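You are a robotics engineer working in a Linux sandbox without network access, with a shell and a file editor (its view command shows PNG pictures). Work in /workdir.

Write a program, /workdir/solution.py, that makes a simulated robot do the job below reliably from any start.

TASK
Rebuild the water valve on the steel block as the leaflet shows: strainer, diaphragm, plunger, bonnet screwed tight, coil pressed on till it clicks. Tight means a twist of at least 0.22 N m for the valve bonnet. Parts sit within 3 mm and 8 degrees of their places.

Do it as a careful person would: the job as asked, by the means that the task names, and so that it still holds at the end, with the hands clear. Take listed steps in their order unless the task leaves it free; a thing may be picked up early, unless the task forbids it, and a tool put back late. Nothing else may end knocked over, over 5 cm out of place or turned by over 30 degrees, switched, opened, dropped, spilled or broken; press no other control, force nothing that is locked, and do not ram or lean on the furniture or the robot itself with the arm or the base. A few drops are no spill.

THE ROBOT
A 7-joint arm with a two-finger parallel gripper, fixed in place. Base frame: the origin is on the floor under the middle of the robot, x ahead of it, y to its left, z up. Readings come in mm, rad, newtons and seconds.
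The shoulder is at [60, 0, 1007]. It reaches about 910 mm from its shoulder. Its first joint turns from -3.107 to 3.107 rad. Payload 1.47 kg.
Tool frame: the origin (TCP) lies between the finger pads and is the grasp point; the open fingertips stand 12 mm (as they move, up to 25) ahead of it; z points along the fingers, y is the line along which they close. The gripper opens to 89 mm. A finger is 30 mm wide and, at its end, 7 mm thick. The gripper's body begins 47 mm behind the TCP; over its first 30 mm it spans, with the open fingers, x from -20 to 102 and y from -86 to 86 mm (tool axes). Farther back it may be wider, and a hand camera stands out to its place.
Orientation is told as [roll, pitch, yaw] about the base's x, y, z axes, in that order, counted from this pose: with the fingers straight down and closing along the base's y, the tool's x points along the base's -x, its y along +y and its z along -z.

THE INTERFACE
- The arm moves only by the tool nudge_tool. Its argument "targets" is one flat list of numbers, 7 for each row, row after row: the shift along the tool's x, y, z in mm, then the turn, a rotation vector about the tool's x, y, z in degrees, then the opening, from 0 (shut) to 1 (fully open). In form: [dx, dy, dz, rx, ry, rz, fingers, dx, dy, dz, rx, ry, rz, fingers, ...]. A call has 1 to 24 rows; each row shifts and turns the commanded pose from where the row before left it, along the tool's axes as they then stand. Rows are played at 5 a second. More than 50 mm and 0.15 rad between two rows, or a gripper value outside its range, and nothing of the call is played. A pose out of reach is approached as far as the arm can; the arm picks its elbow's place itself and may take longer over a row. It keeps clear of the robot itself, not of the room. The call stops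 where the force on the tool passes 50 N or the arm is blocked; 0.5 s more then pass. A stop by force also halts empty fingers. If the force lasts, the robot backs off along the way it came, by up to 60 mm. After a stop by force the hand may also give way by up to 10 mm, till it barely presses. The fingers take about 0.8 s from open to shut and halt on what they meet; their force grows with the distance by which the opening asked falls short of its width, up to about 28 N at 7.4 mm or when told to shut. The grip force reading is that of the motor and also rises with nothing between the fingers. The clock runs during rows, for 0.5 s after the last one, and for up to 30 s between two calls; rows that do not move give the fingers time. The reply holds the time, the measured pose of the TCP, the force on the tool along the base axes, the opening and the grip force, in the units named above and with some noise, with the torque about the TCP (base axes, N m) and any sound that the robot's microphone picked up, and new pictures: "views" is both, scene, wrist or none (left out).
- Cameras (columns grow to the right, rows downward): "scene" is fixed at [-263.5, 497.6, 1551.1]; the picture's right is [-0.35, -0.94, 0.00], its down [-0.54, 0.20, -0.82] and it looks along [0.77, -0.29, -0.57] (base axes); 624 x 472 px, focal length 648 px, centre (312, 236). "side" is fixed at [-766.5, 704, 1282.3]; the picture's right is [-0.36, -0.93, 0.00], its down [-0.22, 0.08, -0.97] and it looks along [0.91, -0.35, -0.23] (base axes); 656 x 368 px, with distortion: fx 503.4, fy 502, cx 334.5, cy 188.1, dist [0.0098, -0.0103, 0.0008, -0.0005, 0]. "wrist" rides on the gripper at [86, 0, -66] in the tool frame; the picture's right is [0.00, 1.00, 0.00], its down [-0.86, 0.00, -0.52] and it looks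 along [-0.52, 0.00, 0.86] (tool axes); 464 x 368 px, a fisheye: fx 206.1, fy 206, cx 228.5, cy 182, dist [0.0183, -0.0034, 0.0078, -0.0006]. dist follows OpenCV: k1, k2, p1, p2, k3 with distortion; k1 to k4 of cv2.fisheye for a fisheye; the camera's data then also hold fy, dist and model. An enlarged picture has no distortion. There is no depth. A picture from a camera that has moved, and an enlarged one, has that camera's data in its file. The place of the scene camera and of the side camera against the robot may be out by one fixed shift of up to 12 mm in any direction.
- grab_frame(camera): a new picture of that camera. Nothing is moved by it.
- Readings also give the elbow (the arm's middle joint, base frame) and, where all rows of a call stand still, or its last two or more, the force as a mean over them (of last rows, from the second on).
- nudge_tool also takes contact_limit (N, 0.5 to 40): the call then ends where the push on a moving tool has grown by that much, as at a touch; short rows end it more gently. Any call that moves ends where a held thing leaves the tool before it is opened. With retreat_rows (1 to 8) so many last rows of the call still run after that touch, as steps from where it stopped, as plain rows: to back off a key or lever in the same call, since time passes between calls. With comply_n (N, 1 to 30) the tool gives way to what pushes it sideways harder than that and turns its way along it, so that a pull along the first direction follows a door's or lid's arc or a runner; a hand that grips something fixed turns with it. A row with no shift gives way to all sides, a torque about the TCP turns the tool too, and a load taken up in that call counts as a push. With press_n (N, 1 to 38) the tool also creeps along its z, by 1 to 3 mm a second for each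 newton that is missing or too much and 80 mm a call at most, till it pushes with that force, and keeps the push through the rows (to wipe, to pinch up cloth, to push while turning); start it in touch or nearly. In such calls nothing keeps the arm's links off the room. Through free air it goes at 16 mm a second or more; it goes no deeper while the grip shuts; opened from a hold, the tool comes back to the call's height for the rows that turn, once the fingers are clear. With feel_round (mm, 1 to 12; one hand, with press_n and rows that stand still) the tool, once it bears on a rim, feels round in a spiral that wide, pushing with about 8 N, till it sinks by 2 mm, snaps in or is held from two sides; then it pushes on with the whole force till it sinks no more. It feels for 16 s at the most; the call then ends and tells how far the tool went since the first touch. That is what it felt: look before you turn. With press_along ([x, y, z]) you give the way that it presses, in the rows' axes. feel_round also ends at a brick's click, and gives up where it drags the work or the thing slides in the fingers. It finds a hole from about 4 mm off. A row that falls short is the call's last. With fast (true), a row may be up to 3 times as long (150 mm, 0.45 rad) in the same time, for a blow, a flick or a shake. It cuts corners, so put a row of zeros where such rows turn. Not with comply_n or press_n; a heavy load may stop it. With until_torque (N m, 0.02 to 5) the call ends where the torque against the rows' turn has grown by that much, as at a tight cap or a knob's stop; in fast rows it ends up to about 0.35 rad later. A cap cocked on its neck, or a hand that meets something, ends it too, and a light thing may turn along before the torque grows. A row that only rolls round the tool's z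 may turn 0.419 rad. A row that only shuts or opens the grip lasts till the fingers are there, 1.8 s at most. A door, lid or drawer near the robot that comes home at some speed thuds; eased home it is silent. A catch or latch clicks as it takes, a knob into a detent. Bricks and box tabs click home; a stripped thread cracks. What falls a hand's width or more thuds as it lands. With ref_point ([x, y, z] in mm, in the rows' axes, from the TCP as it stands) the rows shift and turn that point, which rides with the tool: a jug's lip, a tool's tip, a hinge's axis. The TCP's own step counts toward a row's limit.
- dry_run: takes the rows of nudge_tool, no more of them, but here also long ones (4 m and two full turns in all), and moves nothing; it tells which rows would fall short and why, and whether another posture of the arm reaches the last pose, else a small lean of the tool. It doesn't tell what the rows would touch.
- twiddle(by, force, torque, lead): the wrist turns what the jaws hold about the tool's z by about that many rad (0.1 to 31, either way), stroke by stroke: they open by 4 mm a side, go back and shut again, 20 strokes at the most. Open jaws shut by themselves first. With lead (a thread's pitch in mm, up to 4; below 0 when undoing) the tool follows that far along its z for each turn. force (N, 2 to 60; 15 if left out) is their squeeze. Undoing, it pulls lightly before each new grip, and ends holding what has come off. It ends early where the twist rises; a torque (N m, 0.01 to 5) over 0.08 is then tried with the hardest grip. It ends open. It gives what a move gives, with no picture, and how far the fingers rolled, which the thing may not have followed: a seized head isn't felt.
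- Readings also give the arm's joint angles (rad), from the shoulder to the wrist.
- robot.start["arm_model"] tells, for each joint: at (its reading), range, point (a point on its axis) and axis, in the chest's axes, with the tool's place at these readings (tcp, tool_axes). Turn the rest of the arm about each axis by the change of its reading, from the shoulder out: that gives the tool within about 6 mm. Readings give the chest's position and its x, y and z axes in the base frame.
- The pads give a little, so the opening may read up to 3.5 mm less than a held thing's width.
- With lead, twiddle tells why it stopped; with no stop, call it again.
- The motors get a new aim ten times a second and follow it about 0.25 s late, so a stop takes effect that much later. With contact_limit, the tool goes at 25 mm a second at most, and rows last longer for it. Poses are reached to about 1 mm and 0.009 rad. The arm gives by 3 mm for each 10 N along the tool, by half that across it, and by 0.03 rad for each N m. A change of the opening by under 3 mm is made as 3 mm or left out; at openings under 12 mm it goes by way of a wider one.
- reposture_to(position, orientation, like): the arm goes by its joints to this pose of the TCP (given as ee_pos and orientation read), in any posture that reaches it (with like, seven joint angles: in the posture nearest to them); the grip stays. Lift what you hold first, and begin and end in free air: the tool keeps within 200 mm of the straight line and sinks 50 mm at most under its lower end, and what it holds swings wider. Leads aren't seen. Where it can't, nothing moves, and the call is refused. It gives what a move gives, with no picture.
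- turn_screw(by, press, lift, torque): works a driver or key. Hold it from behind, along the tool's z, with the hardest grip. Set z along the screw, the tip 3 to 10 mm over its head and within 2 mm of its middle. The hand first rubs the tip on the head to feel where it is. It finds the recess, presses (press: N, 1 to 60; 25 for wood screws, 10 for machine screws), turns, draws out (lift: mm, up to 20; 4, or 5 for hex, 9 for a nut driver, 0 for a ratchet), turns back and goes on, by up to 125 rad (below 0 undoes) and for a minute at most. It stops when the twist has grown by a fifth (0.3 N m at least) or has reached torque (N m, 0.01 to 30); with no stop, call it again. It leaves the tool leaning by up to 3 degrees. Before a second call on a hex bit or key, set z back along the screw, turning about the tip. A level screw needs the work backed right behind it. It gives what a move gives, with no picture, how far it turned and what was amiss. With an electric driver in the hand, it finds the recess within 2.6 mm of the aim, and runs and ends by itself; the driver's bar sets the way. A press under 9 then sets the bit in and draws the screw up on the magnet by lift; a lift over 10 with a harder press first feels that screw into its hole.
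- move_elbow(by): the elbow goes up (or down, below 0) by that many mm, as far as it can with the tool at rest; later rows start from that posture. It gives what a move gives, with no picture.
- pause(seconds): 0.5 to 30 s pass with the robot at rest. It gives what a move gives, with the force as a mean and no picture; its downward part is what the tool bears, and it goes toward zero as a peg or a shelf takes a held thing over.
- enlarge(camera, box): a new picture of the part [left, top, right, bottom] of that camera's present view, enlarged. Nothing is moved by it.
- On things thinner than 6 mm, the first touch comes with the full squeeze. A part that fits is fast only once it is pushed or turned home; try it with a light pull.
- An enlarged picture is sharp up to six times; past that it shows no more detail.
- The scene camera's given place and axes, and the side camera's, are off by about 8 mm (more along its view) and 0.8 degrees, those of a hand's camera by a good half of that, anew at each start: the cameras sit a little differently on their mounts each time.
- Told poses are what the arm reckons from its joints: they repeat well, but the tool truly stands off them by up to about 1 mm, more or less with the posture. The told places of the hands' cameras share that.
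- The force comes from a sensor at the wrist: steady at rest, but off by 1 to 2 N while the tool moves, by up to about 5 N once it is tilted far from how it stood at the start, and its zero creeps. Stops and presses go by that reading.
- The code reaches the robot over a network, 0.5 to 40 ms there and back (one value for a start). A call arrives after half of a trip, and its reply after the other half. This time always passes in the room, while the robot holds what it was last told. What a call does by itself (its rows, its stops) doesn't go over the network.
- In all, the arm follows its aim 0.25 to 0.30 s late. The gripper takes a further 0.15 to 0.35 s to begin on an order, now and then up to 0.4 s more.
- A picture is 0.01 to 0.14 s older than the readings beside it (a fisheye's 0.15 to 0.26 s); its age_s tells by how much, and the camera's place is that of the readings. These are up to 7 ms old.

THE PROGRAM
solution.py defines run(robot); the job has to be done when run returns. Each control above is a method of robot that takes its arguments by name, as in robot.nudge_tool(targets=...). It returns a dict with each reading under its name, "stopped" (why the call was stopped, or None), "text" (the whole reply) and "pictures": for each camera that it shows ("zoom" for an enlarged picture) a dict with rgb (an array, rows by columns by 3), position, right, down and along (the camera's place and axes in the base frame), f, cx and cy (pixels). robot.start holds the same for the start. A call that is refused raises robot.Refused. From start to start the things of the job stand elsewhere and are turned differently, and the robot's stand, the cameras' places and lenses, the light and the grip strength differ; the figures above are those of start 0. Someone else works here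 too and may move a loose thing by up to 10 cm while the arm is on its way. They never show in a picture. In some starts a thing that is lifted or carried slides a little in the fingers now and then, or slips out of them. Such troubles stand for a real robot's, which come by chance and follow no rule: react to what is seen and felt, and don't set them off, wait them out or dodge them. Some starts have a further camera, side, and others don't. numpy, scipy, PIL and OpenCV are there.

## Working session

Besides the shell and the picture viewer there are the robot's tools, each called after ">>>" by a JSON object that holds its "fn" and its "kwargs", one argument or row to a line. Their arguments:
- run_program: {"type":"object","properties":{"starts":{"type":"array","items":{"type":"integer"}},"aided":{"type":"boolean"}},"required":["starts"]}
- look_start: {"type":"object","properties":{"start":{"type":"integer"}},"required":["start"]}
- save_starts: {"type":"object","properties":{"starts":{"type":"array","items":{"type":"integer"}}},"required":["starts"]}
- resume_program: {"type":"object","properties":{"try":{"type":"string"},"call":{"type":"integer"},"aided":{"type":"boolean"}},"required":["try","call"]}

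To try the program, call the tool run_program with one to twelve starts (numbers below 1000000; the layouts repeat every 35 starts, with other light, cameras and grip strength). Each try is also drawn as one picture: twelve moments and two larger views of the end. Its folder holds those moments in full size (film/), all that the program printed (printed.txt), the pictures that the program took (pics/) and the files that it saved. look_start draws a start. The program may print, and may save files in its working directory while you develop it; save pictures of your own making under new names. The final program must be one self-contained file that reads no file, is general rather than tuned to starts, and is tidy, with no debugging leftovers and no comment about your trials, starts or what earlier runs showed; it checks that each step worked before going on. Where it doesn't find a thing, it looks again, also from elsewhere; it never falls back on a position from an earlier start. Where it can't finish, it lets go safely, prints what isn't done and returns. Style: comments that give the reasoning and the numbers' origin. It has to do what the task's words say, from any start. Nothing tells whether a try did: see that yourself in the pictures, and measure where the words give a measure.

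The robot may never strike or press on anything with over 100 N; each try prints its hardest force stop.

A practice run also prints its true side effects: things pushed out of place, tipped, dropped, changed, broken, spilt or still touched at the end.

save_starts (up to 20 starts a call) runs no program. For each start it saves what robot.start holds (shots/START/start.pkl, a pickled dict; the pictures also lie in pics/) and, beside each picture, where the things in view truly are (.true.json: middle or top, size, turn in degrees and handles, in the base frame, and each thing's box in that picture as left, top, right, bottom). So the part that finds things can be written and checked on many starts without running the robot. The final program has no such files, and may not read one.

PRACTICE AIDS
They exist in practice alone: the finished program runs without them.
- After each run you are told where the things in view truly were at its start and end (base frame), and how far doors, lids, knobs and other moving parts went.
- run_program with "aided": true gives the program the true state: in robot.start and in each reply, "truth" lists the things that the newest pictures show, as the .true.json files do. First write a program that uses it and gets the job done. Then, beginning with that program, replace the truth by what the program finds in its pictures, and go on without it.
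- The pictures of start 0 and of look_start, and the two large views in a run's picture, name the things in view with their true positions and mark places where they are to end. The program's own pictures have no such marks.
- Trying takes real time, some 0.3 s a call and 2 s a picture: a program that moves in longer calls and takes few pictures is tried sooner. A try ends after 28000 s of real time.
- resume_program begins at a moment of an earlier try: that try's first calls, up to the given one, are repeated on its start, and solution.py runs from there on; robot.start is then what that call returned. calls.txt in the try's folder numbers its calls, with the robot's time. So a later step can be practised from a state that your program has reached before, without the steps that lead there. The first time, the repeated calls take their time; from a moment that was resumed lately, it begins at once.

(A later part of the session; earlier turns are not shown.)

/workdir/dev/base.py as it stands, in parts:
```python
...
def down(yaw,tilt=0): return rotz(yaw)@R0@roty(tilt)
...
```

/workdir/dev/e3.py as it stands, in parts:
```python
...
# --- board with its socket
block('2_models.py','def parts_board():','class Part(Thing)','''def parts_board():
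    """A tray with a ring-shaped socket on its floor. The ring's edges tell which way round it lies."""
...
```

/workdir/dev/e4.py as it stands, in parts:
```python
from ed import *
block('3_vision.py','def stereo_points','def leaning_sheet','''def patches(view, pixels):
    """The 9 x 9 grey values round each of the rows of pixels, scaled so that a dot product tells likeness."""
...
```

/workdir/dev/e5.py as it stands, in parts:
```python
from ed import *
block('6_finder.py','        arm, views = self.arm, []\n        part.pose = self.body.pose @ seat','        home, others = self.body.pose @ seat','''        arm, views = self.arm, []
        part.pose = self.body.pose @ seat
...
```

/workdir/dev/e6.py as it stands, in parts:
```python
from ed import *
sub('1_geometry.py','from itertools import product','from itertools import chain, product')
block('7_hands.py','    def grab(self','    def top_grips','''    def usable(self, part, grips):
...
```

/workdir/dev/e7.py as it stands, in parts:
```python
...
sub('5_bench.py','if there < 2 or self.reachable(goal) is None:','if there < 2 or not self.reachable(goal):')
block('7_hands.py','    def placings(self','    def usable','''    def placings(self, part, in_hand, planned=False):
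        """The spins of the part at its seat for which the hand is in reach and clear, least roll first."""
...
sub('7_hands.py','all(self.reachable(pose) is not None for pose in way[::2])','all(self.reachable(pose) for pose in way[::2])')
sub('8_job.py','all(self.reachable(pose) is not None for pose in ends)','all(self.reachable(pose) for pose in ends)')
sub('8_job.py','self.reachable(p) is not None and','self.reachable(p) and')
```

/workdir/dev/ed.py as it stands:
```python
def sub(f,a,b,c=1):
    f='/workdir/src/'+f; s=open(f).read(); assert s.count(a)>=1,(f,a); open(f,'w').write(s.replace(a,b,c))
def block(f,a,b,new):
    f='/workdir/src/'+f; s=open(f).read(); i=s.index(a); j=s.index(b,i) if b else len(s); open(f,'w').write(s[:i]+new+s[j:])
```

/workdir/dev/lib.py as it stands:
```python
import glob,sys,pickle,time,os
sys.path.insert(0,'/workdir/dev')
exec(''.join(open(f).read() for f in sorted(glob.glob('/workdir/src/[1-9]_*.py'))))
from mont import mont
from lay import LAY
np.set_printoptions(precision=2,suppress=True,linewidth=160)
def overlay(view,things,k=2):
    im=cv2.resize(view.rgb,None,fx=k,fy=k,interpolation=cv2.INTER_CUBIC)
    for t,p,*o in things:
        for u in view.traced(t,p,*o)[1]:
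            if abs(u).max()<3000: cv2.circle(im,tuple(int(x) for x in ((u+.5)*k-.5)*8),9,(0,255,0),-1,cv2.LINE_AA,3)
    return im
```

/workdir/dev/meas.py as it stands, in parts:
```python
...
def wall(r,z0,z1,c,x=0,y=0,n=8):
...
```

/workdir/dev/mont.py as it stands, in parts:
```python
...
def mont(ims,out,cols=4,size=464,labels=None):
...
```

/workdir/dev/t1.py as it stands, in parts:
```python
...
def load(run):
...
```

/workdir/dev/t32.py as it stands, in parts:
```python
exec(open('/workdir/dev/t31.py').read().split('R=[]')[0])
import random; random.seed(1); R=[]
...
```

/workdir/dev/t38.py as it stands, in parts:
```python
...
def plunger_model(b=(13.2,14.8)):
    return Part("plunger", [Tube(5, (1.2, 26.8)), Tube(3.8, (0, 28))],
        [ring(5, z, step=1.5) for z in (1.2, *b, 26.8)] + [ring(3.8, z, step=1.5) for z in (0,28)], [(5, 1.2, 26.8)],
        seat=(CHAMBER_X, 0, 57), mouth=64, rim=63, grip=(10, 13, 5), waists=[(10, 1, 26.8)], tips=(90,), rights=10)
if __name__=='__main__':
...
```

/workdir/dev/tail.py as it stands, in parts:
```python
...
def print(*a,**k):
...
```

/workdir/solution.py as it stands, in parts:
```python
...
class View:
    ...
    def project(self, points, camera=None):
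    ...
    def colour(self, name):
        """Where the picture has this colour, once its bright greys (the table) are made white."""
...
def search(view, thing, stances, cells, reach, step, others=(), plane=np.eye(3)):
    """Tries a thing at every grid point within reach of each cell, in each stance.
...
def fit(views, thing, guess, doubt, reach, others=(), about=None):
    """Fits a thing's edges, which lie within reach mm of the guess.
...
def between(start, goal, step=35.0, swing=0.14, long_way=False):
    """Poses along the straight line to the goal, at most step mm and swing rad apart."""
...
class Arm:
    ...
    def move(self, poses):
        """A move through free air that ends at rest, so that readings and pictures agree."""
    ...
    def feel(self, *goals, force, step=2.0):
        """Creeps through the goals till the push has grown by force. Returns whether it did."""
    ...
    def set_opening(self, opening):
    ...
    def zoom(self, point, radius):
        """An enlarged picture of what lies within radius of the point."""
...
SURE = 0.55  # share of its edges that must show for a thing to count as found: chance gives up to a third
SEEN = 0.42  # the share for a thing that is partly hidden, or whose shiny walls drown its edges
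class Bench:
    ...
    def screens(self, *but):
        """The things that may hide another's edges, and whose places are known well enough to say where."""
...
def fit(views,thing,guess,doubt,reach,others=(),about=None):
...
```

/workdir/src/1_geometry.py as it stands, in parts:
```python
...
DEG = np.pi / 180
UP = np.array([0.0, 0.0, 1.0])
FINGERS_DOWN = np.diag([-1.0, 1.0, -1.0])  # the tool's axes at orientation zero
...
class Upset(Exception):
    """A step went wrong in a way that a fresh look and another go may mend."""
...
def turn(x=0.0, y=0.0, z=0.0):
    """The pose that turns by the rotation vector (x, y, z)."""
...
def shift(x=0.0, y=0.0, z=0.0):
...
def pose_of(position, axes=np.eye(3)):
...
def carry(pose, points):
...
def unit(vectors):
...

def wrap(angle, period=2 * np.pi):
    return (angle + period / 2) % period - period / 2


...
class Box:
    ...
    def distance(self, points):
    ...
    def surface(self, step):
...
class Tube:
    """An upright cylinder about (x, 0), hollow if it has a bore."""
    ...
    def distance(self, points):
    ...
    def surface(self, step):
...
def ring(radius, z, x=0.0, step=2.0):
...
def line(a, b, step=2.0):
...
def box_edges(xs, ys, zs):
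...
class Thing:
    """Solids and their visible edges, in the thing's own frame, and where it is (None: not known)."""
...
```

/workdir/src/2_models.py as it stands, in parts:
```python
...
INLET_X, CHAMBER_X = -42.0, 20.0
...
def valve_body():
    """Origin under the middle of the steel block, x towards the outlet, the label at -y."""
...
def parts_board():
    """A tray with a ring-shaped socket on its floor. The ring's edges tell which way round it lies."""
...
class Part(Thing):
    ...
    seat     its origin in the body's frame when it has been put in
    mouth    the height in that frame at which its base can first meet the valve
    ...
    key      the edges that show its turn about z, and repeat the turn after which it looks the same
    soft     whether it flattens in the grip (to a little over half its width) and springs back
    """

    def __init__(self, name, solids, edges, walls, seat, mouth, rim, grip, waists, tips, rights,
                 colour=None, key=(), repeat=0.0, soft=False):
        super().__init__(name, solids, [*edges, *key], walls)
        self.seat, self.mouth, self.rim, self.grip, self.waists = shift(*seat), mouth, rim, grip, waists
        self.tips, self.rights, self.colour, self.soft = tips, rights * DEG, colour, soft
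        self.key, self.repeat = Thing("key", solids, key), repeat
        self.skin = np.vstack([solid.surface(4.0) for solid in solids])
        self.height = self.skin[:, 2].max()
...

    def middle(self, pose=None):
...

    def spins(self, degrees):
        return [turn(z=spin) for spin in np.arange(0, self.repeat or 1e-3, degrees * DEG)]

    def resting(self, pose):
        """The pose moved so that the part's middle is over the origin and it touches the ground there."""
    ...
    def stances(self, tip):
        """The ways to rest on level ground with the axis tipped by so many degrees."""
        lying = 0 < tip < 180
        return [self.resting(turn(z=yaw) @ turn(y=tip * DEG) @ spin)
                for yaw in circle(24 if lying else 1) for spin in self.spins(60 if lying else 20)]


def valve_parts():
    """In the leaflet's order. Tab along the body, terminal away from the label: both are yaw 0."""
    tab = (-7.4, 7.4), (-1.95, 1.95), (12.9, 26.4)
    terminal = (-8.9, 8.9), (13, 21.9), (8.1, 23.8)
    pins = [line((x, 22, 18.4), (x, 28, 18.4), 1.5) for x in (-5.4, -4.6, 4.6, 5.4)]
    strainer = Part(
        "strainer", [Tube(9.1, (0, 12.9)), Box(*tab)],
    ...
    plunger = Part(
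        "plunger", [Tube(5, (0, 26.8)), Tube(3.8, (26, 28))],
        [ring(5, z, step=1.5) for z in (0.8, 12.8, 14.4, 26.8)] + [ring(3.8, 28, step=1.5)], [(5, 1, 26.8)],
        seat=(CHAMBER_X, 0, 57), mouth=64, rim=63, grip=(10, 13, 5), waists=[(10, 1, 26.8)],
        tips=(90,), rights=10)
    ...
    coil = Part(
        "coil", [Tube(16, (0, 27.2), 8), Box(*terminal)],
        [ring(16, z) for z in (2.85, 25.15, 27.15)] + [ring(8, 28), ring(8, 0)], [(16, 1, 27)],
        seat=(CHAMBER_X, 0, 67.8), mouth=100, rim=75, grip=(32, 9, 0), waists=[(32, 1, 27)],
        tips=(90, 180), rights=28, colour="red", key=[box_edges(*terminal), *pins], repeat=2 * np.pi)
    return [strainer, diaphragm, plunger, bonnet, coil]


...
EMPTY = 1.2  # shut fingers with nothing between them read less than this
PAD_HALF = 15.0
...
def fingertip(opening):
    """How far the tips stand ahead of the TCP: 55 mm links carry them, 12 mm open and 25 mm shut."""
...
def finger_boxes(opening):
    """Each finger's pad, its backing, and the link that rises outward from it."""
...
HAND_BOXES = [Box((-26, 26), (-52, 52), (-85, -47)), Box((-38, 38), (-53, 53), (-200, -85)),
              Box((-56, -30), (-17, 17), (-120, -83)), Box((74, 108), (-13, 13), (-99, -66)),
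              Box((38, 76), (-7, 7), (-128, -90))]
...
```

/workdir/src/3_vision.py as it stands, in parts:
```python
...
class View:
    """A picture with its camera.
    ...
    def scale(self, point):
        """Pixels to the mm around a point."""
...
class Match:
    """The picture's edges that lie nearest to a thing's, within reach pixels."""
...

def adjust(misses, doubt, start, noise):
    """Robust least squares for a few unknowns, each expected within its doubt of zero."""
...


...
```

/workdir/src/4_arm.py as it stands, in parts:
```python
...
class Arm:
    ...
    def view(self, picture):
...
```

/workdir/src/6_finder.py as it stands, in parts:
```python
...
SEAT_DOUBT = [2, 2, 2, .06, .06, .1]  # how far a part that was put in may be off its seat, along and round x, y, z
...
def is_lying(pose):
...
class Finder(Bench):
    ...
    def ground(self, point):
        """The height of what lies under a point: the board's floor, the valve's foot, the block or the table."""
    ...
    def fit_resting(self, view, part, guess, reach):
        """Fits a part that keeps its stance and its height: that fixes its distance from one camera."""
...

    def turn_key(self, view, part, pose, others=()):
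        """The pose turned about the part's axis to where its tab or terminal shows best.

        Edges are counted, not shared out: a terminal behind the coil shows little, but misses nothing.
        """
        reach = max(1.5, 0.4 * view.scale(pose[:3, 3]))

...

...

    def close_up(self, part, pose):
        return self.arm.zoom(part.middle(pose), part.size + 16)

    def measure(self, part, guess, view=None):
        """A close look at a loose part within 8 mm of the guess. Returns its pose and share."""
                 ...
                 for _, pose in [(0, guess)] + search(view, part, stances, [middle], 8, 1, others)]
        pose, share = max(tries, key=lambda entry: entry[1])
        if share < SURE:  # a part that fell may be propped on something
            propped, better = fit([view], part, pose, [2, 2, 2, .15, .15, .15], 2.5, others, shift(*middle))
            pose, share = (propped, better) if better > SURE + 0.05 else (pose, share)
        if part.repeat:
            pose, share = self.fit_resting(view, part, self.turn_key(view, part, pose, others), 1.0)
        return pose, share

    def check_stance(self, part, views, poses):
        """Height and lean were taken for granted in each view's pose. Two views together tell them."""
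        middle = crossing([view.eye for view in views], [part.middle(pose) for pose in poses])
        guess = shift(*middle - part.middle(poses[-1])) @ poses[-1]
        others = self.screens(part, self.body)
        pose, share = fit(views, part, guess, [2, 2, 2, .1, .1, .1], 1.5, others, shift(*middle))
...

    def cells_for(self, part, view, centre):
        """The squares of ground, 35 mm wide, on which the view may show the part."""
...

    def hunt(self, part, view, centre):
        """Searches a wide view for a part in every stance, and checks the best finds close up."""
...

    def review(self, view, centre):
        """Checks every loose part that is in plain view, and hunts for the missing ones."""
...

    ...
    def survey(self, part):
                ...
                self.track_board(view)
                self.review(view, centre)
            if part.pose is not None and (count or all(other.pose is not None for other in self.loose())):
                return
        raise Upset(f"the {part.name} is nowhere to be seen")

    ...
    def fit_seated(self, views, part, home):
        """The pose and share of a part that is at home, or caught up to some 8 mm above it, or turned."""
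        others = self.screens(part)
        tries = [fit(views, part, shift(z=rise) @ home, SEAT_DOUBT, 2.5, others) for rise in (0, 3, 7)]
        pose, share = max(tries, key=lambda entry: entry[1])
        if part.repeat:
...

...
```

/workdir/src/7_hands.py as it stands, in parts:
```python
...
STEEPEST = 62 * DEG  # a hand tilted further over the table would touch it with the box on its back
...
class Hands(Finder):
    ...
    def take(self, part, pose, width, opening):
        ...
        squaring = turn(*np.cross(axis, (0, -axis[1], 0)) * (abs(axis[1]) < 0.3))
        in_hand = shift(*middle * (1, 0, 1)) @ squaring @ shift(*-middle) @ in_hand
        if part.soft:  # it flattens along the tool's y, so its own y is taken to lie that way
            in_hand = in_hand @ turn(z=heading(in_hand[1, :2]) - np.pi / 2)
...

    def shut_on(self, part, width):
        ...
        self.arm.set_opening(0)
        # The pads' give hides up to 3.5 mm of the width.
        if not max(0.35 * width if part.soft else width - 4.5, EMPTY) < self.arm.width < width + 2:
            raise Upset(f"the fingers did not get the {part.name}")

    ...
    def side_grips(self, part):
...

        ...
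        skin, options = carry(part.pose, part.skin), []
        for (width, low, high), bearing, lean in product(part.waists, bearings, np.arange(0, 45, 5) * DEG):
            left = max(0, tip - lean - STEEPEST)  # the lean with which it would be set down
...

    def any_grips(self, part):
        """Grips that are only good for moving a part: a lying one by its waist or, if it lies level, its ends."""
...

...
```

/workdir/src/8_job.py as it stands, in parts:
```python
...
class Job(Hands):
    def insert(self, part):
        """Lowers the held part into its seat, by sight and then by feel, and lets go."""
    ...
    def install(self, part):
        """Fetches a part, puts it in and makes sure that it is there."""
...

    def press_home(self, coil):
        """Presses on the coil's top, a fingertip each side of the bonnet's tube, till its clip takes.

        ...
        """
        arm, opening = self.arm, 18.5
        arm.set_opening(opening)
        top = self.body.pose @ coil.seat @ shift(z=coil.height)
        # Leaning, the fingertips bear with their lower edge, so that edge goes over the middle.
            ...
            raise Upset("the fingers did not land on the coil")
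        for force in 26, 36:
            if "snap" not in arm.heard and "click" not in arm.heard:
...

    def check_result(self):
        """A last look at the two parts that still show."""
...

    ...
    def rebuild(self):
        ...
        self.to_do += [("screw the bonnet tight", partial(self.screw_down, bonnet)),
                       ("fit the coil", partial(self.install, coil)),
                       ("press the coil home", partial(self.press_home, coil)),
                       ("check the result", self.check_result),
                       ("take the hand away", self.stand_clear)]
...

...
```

```bash
cd /workdir/dev && cp -r ../src /workdir/dev/src_031 && cat > /tmp/e.py <<'E'
import sys; sys.path.insert(0,'/workdir/dev')
from ed import *
f='2_models.py'
sub(f,'''    soft     whether it flattens in the grip (to a little over half its width) and springs back
''','''    soft     whether it flattens in the grip (to a little over half its width) and springs back
    alike    whether its two ends look nearly alike, although only one way up is right
''')
sub(f,'''repeat=0.0, soft=False):''','''repeat=0.0, soft=False, alike=False):''')
sub(f,'''        self.tips, self.rights, self.colour, self.soft = tips, rights * DEG, colour, soft
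''','''        self.tips, self.rights, self.colour, self.soft, self.alike = tips, rights * DEG, colour, soft, alike
''')
sub(f,'''    def spins(self, degrees):''','''    def end_for_end(self, pose):
        return pose @ shift(z=self.height) @ turn(y=np.pi)

    def spins(self, degrees):''')
sub(f,'''        return [self.resting(turn(z=yaw) @ turn(y=tip * DEG) @ spin)
                for yaw in circle(24 if lying else 1) for spin in self.spins(60 if lying else 20)]
''','''        poses = [self.resting(turn(z=yaw) @ turn(y=tip * DEG) @ spin)
                 for yaw in circle(24 if lying else 1) for spin in self.spins(60 if lying else 20)]
        lowest = min(self.middle(pose)[2] for pose in poses)
        return [pose for pose in poses if self.middle(pose)[2] < lowest + 1]  # it does not balance on its key
''')
sub(f,'''    terminal = (-8.9, 8.9), (13, 21.9), (8.1, 23.8)
    pins = [line((x, 22, 18.4), (x, 28, 18.4), 1.5) for x in (-5.4, -4.6, 4.6, 5.4)]
''','''    pins = [((x - 0.4, x + 0.4), (21.9, 28), (13.5, 18.4)) for x in (-5, 5)]
    terminal = [((-8.9, 8.9), (13, 21.9), (8.1, 23.8)), *pins]
''')
sub(f,'''        "plunger", [Tube(5, (0, 26.8)), Tube(3.8, (26, 28))],
        [ring(5, z, step=1.5) for z in (0.8, 12.8, 14.4, 26.8)] + [ring(3.8, 28, step=1.5)], [(5, 1, 26.8)],
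''','''        "plunger", [Tube(5, (1.2, 26.8)), Tube(3.8, (0, 28))],
        [ring(5, z, step=1.5) for z in (1.2, 13.2, 14.8, 26.8)] + [ring(3.8, z) for z in (0, 28)], [(5, 1.2, 26.8)],
''')
sub(f,'''        "coil", [Tube(16, (0, 27.2), 8), Box(*terminal)],
        [ring(16, z) for z in (2.85, 25.15, 27.15)] + [ring(8, 28), ring(8, 0)], [(16, 1, 27)],
        seat=(CHAMBER_X, 0, 67.8), mouth=100, rim=75, grip=(32, 9, 0), waists=[(32, 1, 27)],
        tips=(90, 180), rights=28, colour="red", key=[box_edges(*terminal), *pins], repeat=2 * np.pi)
''','''        "coil", [Tube(16, (0.8, 27.2), 9.5), Tube(15.2, (0, 2), 9.5), Tube(15.2, (1.5, 28), 8),
                 *[Box(*box) for box in terminal]],
        [ring(16, z) for z in (0.85, 2.85, 25.15, 27.15)] + [ring(9.5, 0), ring(8, 1.5), ring(8, 28)], [(16, 1, 27)],
        seat=(CHAMBER_X, 0, 67.8), mouth=100, rim=75, grip=(32, 9, 0), waists=[(32, 1, 27)],
        tips=(90, 180), rights=28, colour="red", key=[box_edges(*box) for box in terminal], repeat=2 * np.pi,
        alike=True)
''')
f='6_finder.py'
block(f,'''        pose, share = max(tries, key=lambda entry: entry[1])
        if share < SURE:  # a part that fell''','''    def check_stance''','''        pose, share = max(tries, key=lambda entry: entry[1])
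        if part.repeat:
            pose, share = self.fit_resting(view, part, self.turn_key(view, part, pose, others), 1.0)
        if part.alike:
            other = self.turn_key(view, part, part.end_for_end(pose), others)
            other, better = self.fit_resting(view, part, other, 1.0)
            pose, share = (other, better) if better > share + 0.03 else (pose, share)
        if share < SURE:  # a part that fell may be propped on something
            propped, better = fit([view], part, pose, [2, 2, 2, .15, .15, .15], 2.5, others, shift(*middle))
            pose, share = (propped, better) if better > SURE + 0.05 else (pose, share)
        return pose, share

''')
block(f,'''    def hunt(self''','''    def review(self''','''    def leads(self, part, tip, view, cells, wide):
        """Where a view may show the part in one stance, each as (worth, pose)."""
        others, wood = self.screens(part), wide.colour("wood")
        step = 2.5 if part.size < 25 else 3.5
        for score, pose in search(view, part, part.stances(tip), cells, 17.5, step, others)[:12]:
            skin = carry(pose, part.skin)
            grounded = abs(skin[:, 2].min() - self.ground(part.middle(pose))) < 2
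            u, v = np.clip(wide.project(skin), 0, wide.size - 1).astype(int).T
            wooden = wood[v, u].mean() > 0.6  # the board's empty socket has rings like the plunger's
            if grounded and not wooden and all(other.distance(skin).min() > -3 for other in others):
                pose, share = self.fit_resting(view, part, pose, 2.5)
                yield score + share - part.doubt_at(pose), pose

    def hunt(self, part, wide, centre, tiled=False):
        """Searches a wide view for a part in every stance, and checks the best leads close up.

        Tiled, it searches up to nine enlarged pieces of that view, which is slower but shows three times as much.
        """
        cells = np.reshape(self.cells_for(part, wide, centre), (-1, 3))
        tiles = np.round((cells - centre)[:, :2] / 140) * tiled
        groups = [cells[(tiles == tile).all(1)] for tile in np.unique(tiles, axis=0)]
        views = [self.arm.zoom(group.mean(0), 70 + part.size) if tiled else wide for group in groups]
        best, most = None, SEEN
        for tip in (0, *part.tips):
            leads = [lead for view, group in zip(views, groups) for lead in self.leads(part, tip, view, group, wide)]
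            checked = []
            for worth, pose in sorted(leads, key=lambda entry: -entry[0]):
                if worth > 0.6 and len(checked) < 3 and all(norm(pose[:3, 3] - place) > 6 for place in checked):
                    checked.append(pose[:3, 3])
                    pose, share = self.measure(part, pose)
                    if share - part.doubt_at(pose) > most:
                        best, most = pose, share - part.doubt_at(pose)
                    if most > 0.65:  # no chance match of edges is that good
                        return best
        return best

''')
sub(f,'''                self.review(view, centre)
            if part.pose is not None and''','''                self.review(view, centre)
                if part.pose is None:
                    part.pose = self.hunt(part, view, centre, tiled=True)
            if part.pose is not None and''')
sub(f,'''        tries = [fit(views, part, shift(z=rise) @ home, SEAT_DOUBT, 2.5, others) for rise in (0, 3, 7)]
''','''        guesses = [shift(z=rise) @ home for rise in (0, 3, 7)] + [part.end_for_end(home)] * part.alike
        tries = [fit(views, part, guess, SEAT_DOUBT, 2.5, others) for guess in guesses]
''')
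sub(f,'''or caught up to some 8 mm above it, or turned."""''','''or up to 8 mm above it, or turned, or upside down."""''')
sub('2_models.py','''    def end_for_end(self''','''    def doubt_at(self, pose):
        """What is taken off a find's share for each time that the part was wrongly seen there."""
        return 0.1 * sum(norm(self.middle(pose) - place) < 10 for place in self.mirages)

    def end_for_end(self''')
f='7_hands.py'
sub(f,'''        in_hand = shift(*middle * (1, 0, 1)) @ squaring @ shift(*-middle) @ in_hand
''','''        in_hand = shift(*middle) @ squaring @ shift(*-middle) @ in_hand
        in_hand = shift(y=-midway(carry(in_hand, part.skin)[:, 1])) @ in_hand
''')
sub('1_geometry.py','''def wrap(angle''','''def midway(values):
    return (values.min() + values.max()) / 2


def wrap(angle''')
sub(f,'''        # The pads' give hides up to 3.5 mm of the width.
        if not max(0.35 * width if part.soft else width - 4.5, EMPTY) < self.arm.width < width + 2:
''','''        # The pads' give hides up to 3.5 mm of the width. A coil caught by its terminal may roll on to its wall.
        least = 0.35 * width if part.soft else min(width, part.grip[0]) - 4.5
        if not max(least, EMPTY) < self.arm.width < width + 2:
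''')
block(f,'''        for (width, low, high), bearing, lean in product(part.waists''','''    def any_grips''','''        for (narrowest, low, high), bearing, lean in product(part.waists, bearings, np.arange(0, 45, 5) * DEG):
            left = max(0, tip - lean - STEEPEST)  # the lean with which it would be set down
            if left > part.rights and is_lying(part.pose):
                continue
            waist = carry(part.pose, np.linspace(low, high, 20)[:, None] * UP)
            axes = turn(z=bearing) @ turn(y=lean) @ turn(z=np.pi) @ pose_of((0, 0, 0), FINGERS_DOWN)
            # A terminal that sticks out to the side is gripped too.
            across = (skin - waist[0])[(low <= part.skin[:, 2]) & (part.skin[:, 2] <= high)] @ axes[:3, 1]
            width = np.ptp(across)
            fingers = np.vstack([box.surface(3.0) for box in finger_boxes(width + 3)[::5]])
            upright = turn(z=bearing) @ turn(y=left - tip) @ turn(z=-bearing)
            base = carry(upright, skin)[:, 2].min()
            # It is better to let go of a part that leans little, sits low and is held by its round wall.
            drawback = left / DEG / 3 + (carry(upright, part.middle())[2] - base) / 2 + (width - narrowest) / 2
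            for along in range(-24, 25, 2):
                pose = shift(*waist.mean(0)) @ axes @ shift(along, midway(across), 10 - fingertip(width))
                pose = pose @ shift(z=min(0, carry(pose, fingers)[:, 2].min() - ground - 1.5) / np.cos(lean))
                x, _, z = carry(inv(pose), waist).T
                held = np.mean((np.abs(x) < PAD_HALF - 1) & (z < fingertip(width) - 1.5)) * (high - low)
                spare = carry(upright @ pose, fingers)[:, 2].min() - base
                if held > 2.5 and spare > 1.5 and part.distance(carry(pose, fingers)).min() > 1:
                    options.append((min(held, 16) + min(spare, 4) - drawback, pose, width))
        return [(pose, width) for _, pose, width in sorted(options, key=lambda entry: -entry[0])]

''')
f='8_job.py'
sub(f,'''        arm, opening = self.arm, 18.5
        arm.set_opening(opening)
''','''        self.install(coil)
        arm, opening = self.arm, 18.5
        arm.set_opening(opening)
''')
block(f,'''        for force in 26, 36:''','''    def check_result''','''        landed = arm.aim
        for force in 26, 36:  # each push counts from a slack arm, which gives by up to 1 mm a newton
            arm.feel(shift(z=-0.9 * force) @ landed, force=force, step=1)
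            arm.move(between(arm.aim, shift(z=3) @ landed, 8))
            if "snap" in arm.heard or "click" in arm.heard:
                return arm.move(between(arm.aim, shift(z=25) @ pose, 8))
        self.fitted.remove(coil)  # how it sits is looked at again before another push
        raise Upset("the coil has not clicked")

''')
sub(f,'''                       ("fit the coil", partial(self.install, coil)),
                       ("press the coil home", partial(self.press_home, coil)),
''','''                       ("fit the coil", partial(self.install, coil)),
                       ("press the coil home", partial(self.press_home, coil)),
''')
E
python3 /tmp/e.py && cd .. && ./build.sh && awk 'length>120' solution.py; grep -n -A8 "press the coil\|press_home" runs/030_start44/dbg.txt | head -30; grep -B8 "press_home" runs/030_start69/dbg.txt | cut -c1-200
```

```text
177:press the coil home: the move was stopped (stopped in row 4: the held thing left the tool; the commanded pose is now the measured one)
178-  [550s pic 136 cpu 0.0] recover 
179-  [555s pic 137 cpu 0.0] track_body 0.89 [330.06 451.44 749.85] y-144.2 t0.0
180-      [558] nudge_tool stopped: stopped in row 12: the force on the tool changed by as much as was ask F=[0.1, 0.9, -0.4] T=[-0.16, 0.02, 0.02]
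181:  [560s pic 137 cpu 0.1] press_home coil 
182-  [561s pic 138 cpu 0.0] track_body 0.80 [329.88 451.33 749.85] y-144.2 t0.0
183-  [563s pic 140 cpu 0.0] track_body 0.72 [330.18 451.54 749.85] y-144.7 t0.0
184-  [563s pic 141 cpu 0.5] seated strainer True [0.94, 0.94, 0.63, 0.94] [-0.66 -0.14  0.57] y-0.7 t0.6 err [-0.16  1.18  0.72] y-145.4/35.0 t0.6/0
185-  [567s pic 142 cpu 0.0] track_body 0.82 [330.04 451.15 749.85] y-144.3 t0.0
186-  [569s pic 144 cpu 0.0] track_body 0.90 [330.04 451.08 749.85] y-144.3 t0.0
187-  [569s pic 145 cpu 0.7] seated coil True [0.9, 0.9, 0.65, 0.9] [-0.12 -0.18  0.24] y0.0 t0.0 err [-0.44  0.18  0.59] y-144.2/-144.0 t0.0/0
188-The valve is rebuilt.
189-real 559.9453148841858 robot 573.4
  [635s pic 132 cpu 1.0] insert coil tilt 8 q7 -2.05
  [638s pic 133 cpu 0.0] track_body 0.90 [726.25 216.73 749.83] y61.8 t0.0
  [645s pic 135 cpu 0.1] track_body 0.87 [726.38 216.97 749.83] y61.7 t0.0
  [645s pic 136 cpu 0.8] seated coil True [0.96, 0.95, 0.96, 0.95] [ 0.45 -0.16  0.4 ] y-0.5 t0.1 err [-0.41  0.31  0.04] y61.3/62.0 t0.1/0
  [650s pic 137 cpu 0.0] track_body 0.88 [726.65 216.68 749.83] y61.7 t0.0
      [653] nudge_tool stopped: stopped in row 11: the force on the tool changed by as much as was ask F=[0.2, -1.0, 2.1] T=[0.09, 0.04, 0.04]
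      [658] nudge_tool stopped: stopped in row 24: the force on the tool changed by as much as was ask F=[0.8, -0.6, 4.1] T=[0.07, 0.1, 0.04]
      [658] HEARD snap
  [660s pic 137 cpu 0.1] press_home coil 
```

```bash
cd /workdir; sed -n 170,178p runs/030_start44/dbg.txt | cut -c1-220; grep -n -i "nudge" runs/030_start44/calls.txt | tail -32 | head -16 | cut -c1-260
```

```text
  [534s pic 134 cpu 0.0] track_body 0.85 [330.24 451.38 749.85] y-144.3 t0.0
  [534s pic 135 cpu 0.7] seated coil True [0.93, 0.93, 0.64, 0.93] [-0.31 -0.22  0.15] y0.2 t0.0 err [-0.12  0.64 -0.2 ] y-144.1/-144.0 t0.0/0
  [538s pic 136 cpu 0.0] track_body 0.89 [330.36 451.14 749.85] y-144.3 t0.0
      [540] nudge_tool stopped: stopped in row 10: the force on the tool changed by as much as was ask F=[0.3, 0.8, -0.1] T=[-0.13, 0.04, 0.01]
      [544] nudge_tool stopped: stopped in row 18: the force on the tool changed by as much as was ask F=[-0.7, -0.6, 0.9] T=[-0.19, 0.08, 0.02]
      [544] HEARD snap
      [545] nudge_tool stopped: stopped in row 4: the held thing left the tool; the commanded pose is  F=[0.1, 0.9, -0.7] T=[-0.14, 0.03, 0.01]
press the coil home: the move was stopped (stopped in row 4: the held thing left the tool; the commanded pose is now the measured one)
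  [550s pic 136 cpu 0.0] recover 
368:368 501.8 s nudge_tool
369:369 504.6 s nudge_tool
371:371 507.1 s nudge_tool
374:374 511.7 s nudge_tool
375:375 512.9 s nudge_tool
377:377 515.9 s nudge_tool
378:378 517.8 s nudge_tool
379:379 519.8 s nudge_tool
381:381 521.5 s nudge_tool
384:384 526.9 s nudge_tool
385:385 528.2 s nudge_tool
386:386 530.4 s nudge_tool
387:387 532.0 s nudge_tool
390:390 534.1 s nudge_tool
393:393 536.0 s nudge_tool
394:394 537.8 s nudge_tool
```

```bash
cd /workdir/dev && cat > /tmp/e.py <<'E'
import sys; sys.path.insert(0,'/workdir/dev')
from ed import *
f='8_job.py'
block(f,'''        landed = arm.aim
''','''    def check_result''','''        landed = arm.aim
        for force in 26, 36:  # each push counts from a slack arm; arm and fingers give by under 1 mm a newton
            arm.feel(shift(z=-0.9 * force) @ landed, force=force, step=1)
            arm.move(between(arm.aim, shift(z=3) @ landed, 8))
            if self.clicked():
                return arm.move(between(arm.aim, shift(z=25) @ pose, 8))
        self.fitted.remove(coil)  # how it sits is looked at again before another push
        raise Upset("the coil has not clicked")

''')
sub(f,'''        self.install(coil)
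        arm, opening''','''        self.install(coil)
        if self.clicked():
            return
        arm, opening''')
sub(f,'''    def press_home(self''','''    def clicked(self):
        """Whether the clip was heard since the last part was put on."""
        return "snap" in self.arm.heard or "click" in self.arm.heard

    def press_home(self''')
E
python3 /tmp/e.py; cat > t39.py <<'E'
from t1 import *
# measure() on logged pictures, coil any way up
class F(Finder):
    def __init__(s): s.body,s.board,s.parts=valve_body(),parts_board(),valve_parts(); s.leaflet=s.held=None; s.fitted=[]
ims=[];lab=[]
for run in '030_start41','031_start7','031_start9','030_start38','030_start103':
  L,V=load(run); J=F(); J.table=L[-1]['table']; J.board.pose=L[-1]['board']; J.body.pose=L[-1]['body']; c=J.parts[4]
  for i,l in enumerate(L):
    t=l['truth'].get('coil'); Fs=[f for f in l['fits'] if f['name']=='coil']
    if not(Fs and t and t['centre'][2]<785 and V[i].scale(Fs[-1]['pose'][:3,3])>3 and norm(c.middle(Fs[-1]['pose'])-t['centre'])<8) or 30<l['width']<33: continue
    g=Fs[-1]['pose']
    if is_lying(g)!=(50<t['tilt']<130): continue
    if is_lying(g): g=shift(z=J.table+24-c.middle(g)[2])@g
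    o=[]
    for gg in g,c.end_for_end(g):
        t0=time.time(); p,s=J.measure(c,gg,V[i]); o.append(f'{s:.2f} z{p[:3,2]} y{p[:3,1]} {c.middle(p)[2]:.1f}')
    if t['tilt']>50 and len(ims)<12: ims.append(overlay(V[i],[(c,p)])); lab.append(f'{run} {i} {s:.2f}')
    print(run,i,t['tilt'],*o,f'{time.time()-t0:.1f}s',sep=' | ')
mont(ims,'/workdir/v/a.png',4,480,lab)
E
python3 t39.py
```

```text
030_start41 | 12 | 0 | 0.73 z[ 0. -0.  1.] y[ 0.81  0.58 -0.  ] 772.0 | 0.73 z[ 0. -0.  1.] y[ 0.81  0.58 -0.  ] 772.0 | 0.6s
030_start41 | 25 | 0 | 0.74 z[ 0. -0.  1.] y[ 0.8  0.6 -0. ] 772.0 | 0.74 z[ 0. -0.  1.] y[ 0.8  0.6 -0. ] 772.0 | 0.5s
030_start41 | 36 | 0 | 0.69 z[-0.  0.  1.] y[0.8 0.6 0. ] 771.1 | 0.46 z[ 0.01 -0.01 -1.  ] y[0.8  0.6  0.01] 771.3 | 0.6s
030_start41 | 66 | 0 | 0.75 z[-0.01  0.    1.  ] y[0.8 0.6 0. ] 771.4 | 0.51 z[ 0.04  0.04 -1.  ] y[0.8  0.6  0.06] 771.3 | 0.6s
030_start41 | 140 | 0 | 0.73 z[-0. -0.  1.] y[0.8 0.6 0. ] 771.8 | 0.73 z[-0. -0.  1.] y[0.8 0.6 0. ] 771.8 | 0.6s
030_start41 | 142 | 0 | 0.72 z[-0. -0.  1.] y[0.81 0.59 0.  ] 771.2 | 0.67 z[-0. -0.  1.] y[0.8 0.6 0. ] 771.3 | 0.5s
030_start41 | 145 | 180 | 0.79 z[ 0. -0. -1.] y[-1.    0.04 -0.  ] 771.6 | 0.79 z[ 0. -0. -1.] y[-1.    0.04 -0.  ] 771.7 | 0.6s
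030_start41 | 146 | 180 | 0.86 z[-0.  0. -1.] y[-1.    0.04  0.  ] 771.7 | 0.86 z[-0.  0. -1.] y[-1.    0.04  0.  ] 771.9 | 0.6s
030_start41 | 148 | 180 | 0.87 z[-0.  0. -1.] y[-1.    0.04  0.  ] 771.1 | 0.88 z[-0.  0. -1.] y[-1.    0.04  0.  ] 771.2 | 0.6s
031_start7 | 22 | 0 | 0.86 z[0. 0. 1.] y[-0.96 -0.28  0.  ] 771.6 | 0.85 z[0. 0. 1.] y[-0.96 -0.28  0.  ] 771.8 | 0.6s
031_start7 | 36 | 0 | 0.78 z[ 0. -0.  1.] y[-0.96 -0.28  0.  ] 772.1 | 0.78 z[ 0. -0.  1.] y[-0.96 -0.28  0.  ] 772.2 | 0.6s
031_start7 | 39 | 0 | 0.79 z[ 0.01 -0.    1.  ] y[-0.96 -0.28  0.  ] 771.8 | 0.79 z[ 0.01 -0.    1.  ] y[-0.96 -0.28  0.  ] 771.9 | 0.6s
031_start7 | 50 | 90 | 0.71 z[-0.5   0.87  0.  ] y[0.08 0.04 1.  ] 773.5 | 0.72 z[-0.5   0.87  0.  ] y[0.08 0.04 1.  ] 773.2 | 0.8s
031_start7 | 51 | 90 | 0.73 z[-0.5   0.87  0.  ] y[0.08 0.04 1.  ] 773.4 | 0.73 z[-0.5   0.87  0.  ] y[0.08 0.04 1.  ] 773.6 | 0.7s
031_start7 | 56 | 90 | 0.72 z[-0.5   0.87 -0.01] y[0.08 0.05 1.  ] 773.9 | 0.72 z[-0.5   0.87 -0.01] y[0.08 0.05 1.  ] 773.9 | 0.8s
031_start9 | 12 | 0 | 0.84 z[ 0. -0.  1.] y[0.65 0.76 0.  ] 772.3 | 0.84 z[ 0. -0.  1.] y[0.65 0.76 0.  ] 772.4 | 0.6s
031_start9 | 49 | 0 | 0.86 z[-0. -0.  1.] y[0.64 0.77 0.  ] 772.2 | 0.86 z[-0. -0.  1.] y[0.64 0.77 0.  ] 772.3 | 0.5s
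031_start9 | 55 | 0 | 0.75 z[ 0. -0.  1.] y[ 0.64  0.77 -0.  ] 771.8 | 0.47 z[ 0.    0.01 -1.  ] y[0.64 0.77 0.01] 772.5 | 0.5s
031_start9 | 69 | 90 | 0.76 z[-0.01  1.    0.01] y[ 0.49  0.01 -0.87] 772.8 | 0.78 z[-0.02  1.    0.02] y[-0.33  0.01 -0.94] 773.3 | 0.8s
031_start9 | 78 | 90 | 0.65 z[ 0.02 -1.    0.  ] y[0.03 0.   1.  ] 773.4 | 0.66 z[ 0.02 -1.    0.  ] y[0.04 0.01 1.  ] 773.1 | 0.7s
030_start38 | 12 | 0 | 0.74 z[-0. -0.  1.] y[0.46 0.89 0.  ] 771.5 | 0.73 z[-0. -0.  1.] y[0.46 0.89 0.  ] 771.6 | 0.5s
030_start38 | 25 | 0 | 0.82 z[-0.  0.  1.] y[ 0.46  0.89 -0.  ] 770.5 | 0.82 z[-0.  0.  1.] y[ 0.46  0.89 -0.  ] 770.6 | 0.5s
030_start38 | 140 | 0 | 0.72 z[-0.01  0.    1.  ] y[0.46 0.89 0.  ] 771.4 | 0.71 z[-0.01  0.    1.  ] y[0.46 0.89 0.  ] 771.5 | 0.5s
030_start38 | 142 | 0 | 0.72 z[-0. -0.  1.] y[0.47 0.88 0.  ] 771.5 | 0.72 z[-0. -0.  1.] y[0.47 0.88 0.  ] 771.5 | 0.5s
030_start38 | 160 | 0 | 0.74 z[0.01 0.   1.  ] y[-0.7  -0.72  0.01] 771.5 | 0.76 z[0.02 0.   1.  ] y[-0.72 -0.7   0.02] 771.7 | 0.5s
030_start38 | 162 | 0 | 0.78 z[ 0. -0.  1.] y[-0.72 -0.7   0.  ] 770.8 | 0.77 z[ 0. -0.  1.] y[-0.71 -0.7   0.  ] 770.9 | 0.5s
030_start103 | 21 | 0 | 0.87 z[0. 0. 1.] y[ 0.23 -0.97  0.  ] 770.5 | 0.85 z[0.   0.01 1.  ] y[ 0.23 -0.97  0.  ] 770.6 | 0.6s
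030_start103 | 92 | 0 | 0.88 z[0.   0.01 1.  ] y[ 0.24 -0.97  0.  ] 771.4 | 0.88 z[0.   0.01 1.  ] y[ 0.24 -0.97  0.  ] 771.3 | 0.5s
030_start103 | 95 | 0 | 0.78 z[0. 0. 1.] y[ 0.23 -0.97  0.  ] 771.5 | 0.78 z[0. 0. 1.] y[ 0.23 -0.97  0.  ] 771.5 | 0.5s
030_start103 | 142 | 0 | 0.82 z[-0.    0.01  1.  ] y[ 0.24 -0.97  0.01] 771.5 | 0.81 z[-0.    0.01  1.  ] y[ 0.24 -0.97  0.01] 771.6 | 0.5s
030_start103 | 144 | 0 | 0.76 z[ 0. -0.  1.] y[ 0.24 -0.97 -0.  ] 771.1 | 0.52 z[ 0.   -0.05 -1.  ] y[ 0.24 -0.97  0.05] 771.0 | 0.6s
```

```bash
cd /workdir/dev && cat > /tmp/e.py <<'E'
import sys; sys.path.insert(0,'/workdir/dev')
from ed import *
f='2_models.py'
sub(f,'''    pins = [((x - 0.4, x + 0.4), (21.9, 28), (13.5, 18.4)) for x in (-5, 5)]
    terminal = [((-8.9, 8.9), (13, 21.9), (8.1, 23.8)), *pins]
''','''    terminal = (-8.9, 8.9), (13, 21.9), (8.1, 23.8)
    pins = [Box((x - 0.4, x + 0.4), (21.9, 28), (13.5, 18.4)) for x in (-5, 5)]
    pin_edges = [line((x, *a), (x, *b), 2.5) for x in (-5.4, -4.6, 4.6, 5.4)
                 for a, b in (((22, 13.5), (28, 13.5)), ((28, 13.5), (28, 18.4)), ((28, 18.4), (22, 18.4)))]
''')
sub(f,'''Tube(15.2, (1.5, 28), 8),
                 *[Box(*box) for box in terminal]],''','''Tube(15.2, (1.5, 28), 8), Box(*terminal), *pins],''')
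sub(f,'''key=[box_edges(*box) for box in terminal], repeat=2 * np.pi,
        alike=True)''','''key=[box_edges(*terminal), *pin_edges], repeat=2 * np.pi, alike=True)''')
sub('3_vision.py','''def adjust(''','''def evidence(view, thing, pose, others=()):
    """The edge samples found within 0.4 mm, less half of those missed.

    Unlike a share, this does not favour a pose that hides its telling edges and so misses nothing.
    """
    match = Match(view, thing, pose, max(1.5, 0.4 * view.scale(pose[:3, 3])), others)
    return len(match.points) - 0.5 * (len(match.sought) - len(match.points))


def adjust(''')
f='6_finder.py'
block(f,'''    def turn_key''','''    def close_up''','''    def turn_key(self, view, part, pose, others=()):
        """The pose turned about the part's axis to where its tab or terminal shows best."""
        return max((pose @ spin for spin in part.spins(2)), key=lambda pose: evidence(view, part.key, pose, others))

''')
block(f,'''        if part.repeat:
            pose, share = self.fit_resting(view, part, self.turn_key''','''        if share < SURE:  # a part that fell''','''        if part.repeat:
            tries = [self.fit_resting(view, part, self.turn_key(view, part, way, others), 1.0)
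                     for way in [pose] + [part.end_for_end(pose)] * part.alike]
            pose, share = max(tries, key=lambda entry: evidence(view, part, entry[0], others))
''')
E
python3 /tmp/e.py; sed -i 's/o.append(f.{s:.2f} z/o.append(f"E{evidence(V[i],c,p):.0f}/{evidence(V[i],c,J.fit_resting(V[i],c,c.end_for_end(p),1.0)[0]):.0f} "+f'"'"'{s:.2f} z/' t39.py; python3 t39.py
```

```text
030_start41 | 12 | 0 | 0.78 z[ 0. -0.  1.] y[ 0.81  0.58 -0.  ] 772.0 | 0.78 z[ 0. -0.  1.] y[ 0.81  0.58 -0.  ] 772.0 | 0.6s
030_start41 | 25 | 0 | 0.78 z[ 0. -0.  1.] y[ 0.8   0.61 -0.  ] 772.0 | 0.78 z[ 0. -0.  1.] y[ 0.8   0.61 -0.  ] 772.0 | 0.6s
030_start41 | 36 | 0 | 0.75 z[-0.  0.  1.] y[0.8 0.6 0. ] 771.1 | 0.53 z[ 0.01 -0.01 -1.  ] y[0.8  0.6  0.01] 771.3 | 0.6s
030_start41 | 66 | 0 | 0.78 z[-0.01  0.    1.  ] y[0.8 0.6 0. ] 771.4 | 0.79 z[-0.01  0.    1.  ] y[0.8 0.6 0. ] 771.4 | 0.5s
030_start41 | 140 | 0 | 0.80 z[-0. -0.  1.] y[0.8 0.6 0. ] 771.8 | 0.79 z[-0. -0.  1.] y[0.8 0.6 0. ] 771.7 | 0.5s
030_start41 | 142 | 0 | 0.72 z[-0. -0.  1.] y[0.8 0.6 0. ] 771.2 | 0.71 z[-0. -0.  1.] y[0.8 0.6 0. ] 771.2 | 0.5s
030_start41 | 145 | 180 | 0.82 z[ 0. -0. -1.] y[-1.    0.05 -0.01] 771.6 | 0.81 z[ 0. -0. -1.] y[-1.    0.05 -0.  ] 771.6 | 0.5s
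030_start41 | 146 | 180 | 0.89 z[-0.  0. -1.] y[-1.    0.04  0.  ] 771.7 | 0.90 z[-0.  0. -1.] y[-1.    0.04  0.  ] 771.9 | 0.5s
030_start41 | 148 | 180 | 0.93 z[-0.  0. -1.] y[-1.    0.04  0.  ] 771.2 | 0.93 z[-0.  0. -1.] y[-1.    0.04  0.  ] 771.2 | 0.6s
031_start7 | 22 | 0 | 0.86 z[0. 0. 1.] y[-0.96 -0.28  0.  ] 771.6 | 0.85 z[0. 0. 1.] y[-0.96 -0.28  0.  ] 771.7 | 0.6s
031_start7 | 36 | 0 | 0.84 z[ 0. -0.  1.] y[-0.96 -0.28  0.  ] 772.0 | 0.84 z[ 0. -0.  1.] y[-0.96 -0.28  0.  ] 772.1 | 0.6s
031_start7 | 39 | 0 | 0.88 z[ 0. -0.  1.] y[-0.96 -0.28  0.  ] 771.8 | 0.88 z[ 0. -0.  1.] y[-0.96 -0.28  0.  ] 771.8 | 0.6s
031_start7 | 50 | 90 | 0.72 z[-0.5   0.87  0.  ] y[0.08 0.05 1.  ] 773.5 | 0.72 z[-0.5   0.87  0.  ] y[0.08 0.05 1.  ] 773.2 | 0.8s
031_start7 | 51 | 90 | 0.72 z[-0.5   0.87  0.  ] y[0.08 0.05 1.  ] 773.4 | 0.72 z[-0.5   0.87  0.  ] y[0.08 0.05 1.  ] 773.6 | 0.9s
031_start7 | 56 | 90 | 0.72 z[-0.5   0.87 -0.01] y[0.08 0.05 1.  ] 773.9 | 0.72 z[-0.5   0.87 -0.01] y[0.08 0.05 1.  ] 773.8 | 0.8s
031_start9 | 12 | 0 | 0.87 z[ 0. -0.  1.] y[0.65 0.76 0.  ] 772.3 | 0.87 z[ 0. -0.  1.] y[0.65 0.76 0.  ] 772.3 | 0.6s
031_start9 | 49 | 0 | 0.90 z[-0. -0.  1.] y[0.64 0.77 0.  ] 772.1 | 0.91 z[-0. -0.  1.] y[0.64 0.77 0.  ] 772.2 | 0.5s
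031_start9 | 55 | 0 | 0.83 z[ 0. -0.  1.] y[ 0.64  0.77 -0.  ] 771.8 | 0.83 z[ 0. -0.  1.] y[ 0.64  0.77 -0.  ] 771.8 | 0.5s
031_start9 | 69 | 90 | 0.74 z[ 0.02 -1.   -0.01] y[ 0.03 -0.01  1.  ] 773.3 | 0.73 z[ 0.02 -1.   -0.02] y[ 0.03 -0.01  1.  ] 773.3 | 0.8s
031_start9 | 78 | 90 | 0.65 z[ 0.02 -1.    0.  ] y[0.03 0.   1.  ] 773.4 | 0.66 z[ 0.02 -1.    0.  ] y[0.04 0.   1.  ] 773.2 | 0.8s
030_start38 | 12 | 0 | 0.78 z[-0.  0.  1.] y[0.46 0.89 0.  ] 771.5 | 0.77 z[-0.  0.  1.] y[0.46 0.89 0.  ] 771.5 | 0.6s
030_start38 | 25 | 0 | 0.90 z[-0.  0.  1.] y[ 0.46  0.89 -0.  ] 770.5 | 0.90 z[-0.  0.  1.] y[ 0.46  0.89 -0.  ] 770.6 | 0.6s
030_start38 | 140 | 0 | 0.77 z[-0.01  0.    1.  ] y[0.46 0.89 0.  ] 771.4 | 0.76 z[-0.01  0.    1.  ] y[0.46 0.89 0.  ] 771.5 | 0.5s
030_start38 | 142 | 0 | 0.75 z[-0.01 -0.    1.  ] y[0.47 0.88 0.  ] 771.5 | 0.75 z[-0.01 -0.    1.  ] y[0.47 0.88 0.  ] 771.6 | 0.5s
030_start38 | 160 | 0 | 0.85 z[0.01 0.   1.  ] y[-0.72 -0.7   0.01] 771.6 | 0.84 z[0.02 0.   1.  ] y[-0.72 -0.7   0.02] 771.7 | 0.6s
030_start38 | 162 | 0 | 0.80 z[ 0. -0.  1.] y[-0.71 -0.7   0.  ] 770.8 | 0.80 z[ 0. -0.  1.] y[-0.71 -0.7   0.  ] 770.8 | 0.6s
030_start103 | 21 | 0 | 0.87 z[0. 0. 1.] y[ 0.23 -0.97  0.  ] 770.5 | 0.86 z[0. 0. 1.] y[ 0.23 -0.97  0.  ] 770.6 | 0.6s
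030_start103 | 92 | 0 | 0.89 z[0.   0.01 1.  ] y[ 0.23 -0.97  0.  ] 771.4 | 0.89 z[0.   0.01 1.  ] y[ 0.23 -0.97  0.  ] 771.3 | 0.5s
030_start103 | 95 | 0 | 0.89 z[0. 0. 1.] y[ 0.23 -0.97  0.  ] 771.5 | 0.89 z[0. 0. 1.] y[ 0.23 -0.97  0.  ] 771.5 | 0.6s
030_start103 | 142 | 0 | 0.78 z[ 0.01 -0.01 -1.  ] y[ 0.24 -0.97  0.01] 771.6 | 0.78 z[ 0.01 -0.01 -1.  ] y[ 0.24 -0.97  0.01] 771.6 | 0.5s
030_start103 | 144 | 0 | 0.85 z[ 0. -0.  1.] y[ 0.24 -0.97 -0.  ] 771.1 | 0.58 z[ 0.   -0.05 -1.  ] y[ 0.24 -0.97  0.05] 771.0 | 0.5ssed: -e expression #1, char 61: unknown option to 's'
```

```bash
cd /workdir/dev && cat > t40.py <<'E'
from t1 import *
class F(Finder):
    def __init__(s): s.body,s.board,s.parts=valve_body(),parts_board(),valve_parts(); s.leaflet=s.held=None; s.fitted=[]
R=[]
for run in sorted(os.listdir('/workdir/runs')):
  if run<'026' or not os.path.exists(f'/workdir/runs/{run}/log.pkl'): continue
  L=pickle.load(open(f'/workdir/runs/{run}/log.pkl','rb')); J=F(); J.table=L[-1]['table']; J.board.pose=L[-1]['board']; J.body.pose=L[-1]['body']; c=J.parts[4]
  for i,l in enumerate(L):
    t=l['truth'].get('coil'); Fs=[f for f in l['fits'] if f['name']=='coil']
    if not(Fs and t and t['centre'][2]<785 and norm(c.middle(Fs[-1]['pose'])-t['centre'])<8) or 30<l['width']<33: continue
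    v=View(l['pic'],L[-1]['mend'],Thing('f',finger_boxes(l['width'])+HAND_BOXES[:1],pose=l['tool']))
    g=Fs[-1]['pose']
    if v.scale(g[:3,3])<3 or is_lying(g)!=(50<t['tilt']<130): continue
    if is_lying(g):
        g=shift(z=J.table+24-c.middle(g)[2])@g; g=J.measure(c,g,v)[0]
    elif (g[2,2]>0)!=(t['tilt']<90): g=c.end_for_end(g)
    g=J.fit_resting(v,c,g,1.5)[0]; o=[]
    for w in g,c.end_for_end(g):
        p,s=J.fit_resting(v,c,J.turn_key(v,c,w),1.0); m=Match(v,c,p,max(1.5,.4*v.scale(p[:3,3]))); o+=[s,len(m.points),len(m.sought)-len(m.points)]
    R.append((run,i,t['tilt'],np.degrees(np.arccos(unit(v.eye-g[:3,3])[2])),*o))
pickle.dump(R,open('/tmp/R.pkl','wb'))
A=np.array([r[2:] for r in R])
for name,d in ('share',A[:,2]-A[:,5]),*[(f'w{w}',A[:,3]-w*A[:,4]-A[:,6]+w*A[:,7]) for w in (.5,1,2,3)]:
    k=np.argsort(d)[:5]; print(name,len(d),[(R[j][0],R[j][1],R[j][2],round(R[j][3]),round(d[j],2)) for j in k],'flipped/lying',d[A[:,0]>50])
E
time python3 t40.py
```

```text
share 127 [('027_start26', 86, 0, 14, np.float64(0.0)), ('027_start21', 12, 0, 13, np.float64(0.02)), ('026_start14', 59, 0, 8, np.float64(0.03)), ('030_start41', 25, 0, 12, np.float64(0.04)), ('030_start41', 12, 0, 13, np.float64(0.04))] flipped/lying [0.08 0.09 0.34 0.29 0.34 0.25 0.17 0.11]
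w0.5 127 [('030_start103', 142, 0, 7, np.float64(-6.5)), ('026_start14', 97, 0, 6, np.float64(-3.0)), ('029_start41', 12, 0, 13, np.float64(-0.5)), ('027_start18', 98, 0, 5, np.float64(-0.5)), ('026_start17', 98, 0, 6, np.float64(1.0))] flipped/lying [ 22.5  28.  101.5  55.   53.5  83.   63.5  28.5]
w1 127 [('030_start103', 142, 0, 7, np.float64(4.0)), ('027_start18', 55, 0, 32, np.float64(5.0)), ('026_start14', 97, 0, 6, np.float64(8.0)), ('029_start41', 12, 0, 13, np.float64(10.0)), ('027_start18', 98, 0, 5, np.float64(12.0))] flipped/lying [ 20.  26. 126.  77.  75. 110.  82.  20.]
w2 127 [('031_start9', 78, 90, 17, np.float64(3.0)), ('027_start18', 55, 0, 32, np.float64(11.0)), ('030_start41', 145, 180, 10, np.float64(15.0)), ('030_start41', 146, 180, 5, np.float64(22.0)), ('030_start103', 142, 0, 7, np.float64(25.0))] flipped/lying [ 15.  22. 175. 121. 118. 164. 119.   3.]
w3 127 [('031_start9', 78, 90, 17, np.float64(-14.0)), ('030_start41', 145, 180, 10, np.float64(10.0)), ('027_start18', 55, 0, 32, np.float64(17.0)), ('030_start41', 146, 180, 5, np.float64(18.0)), ('030_start103', 142, 0, 7, np.float64(46.0))] flipped/lying [ 10.  18. 224. 165. 161. 218. 156. -14.]
real	0m57.628s
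user	0m55.344s
sys	0m1.705s
```

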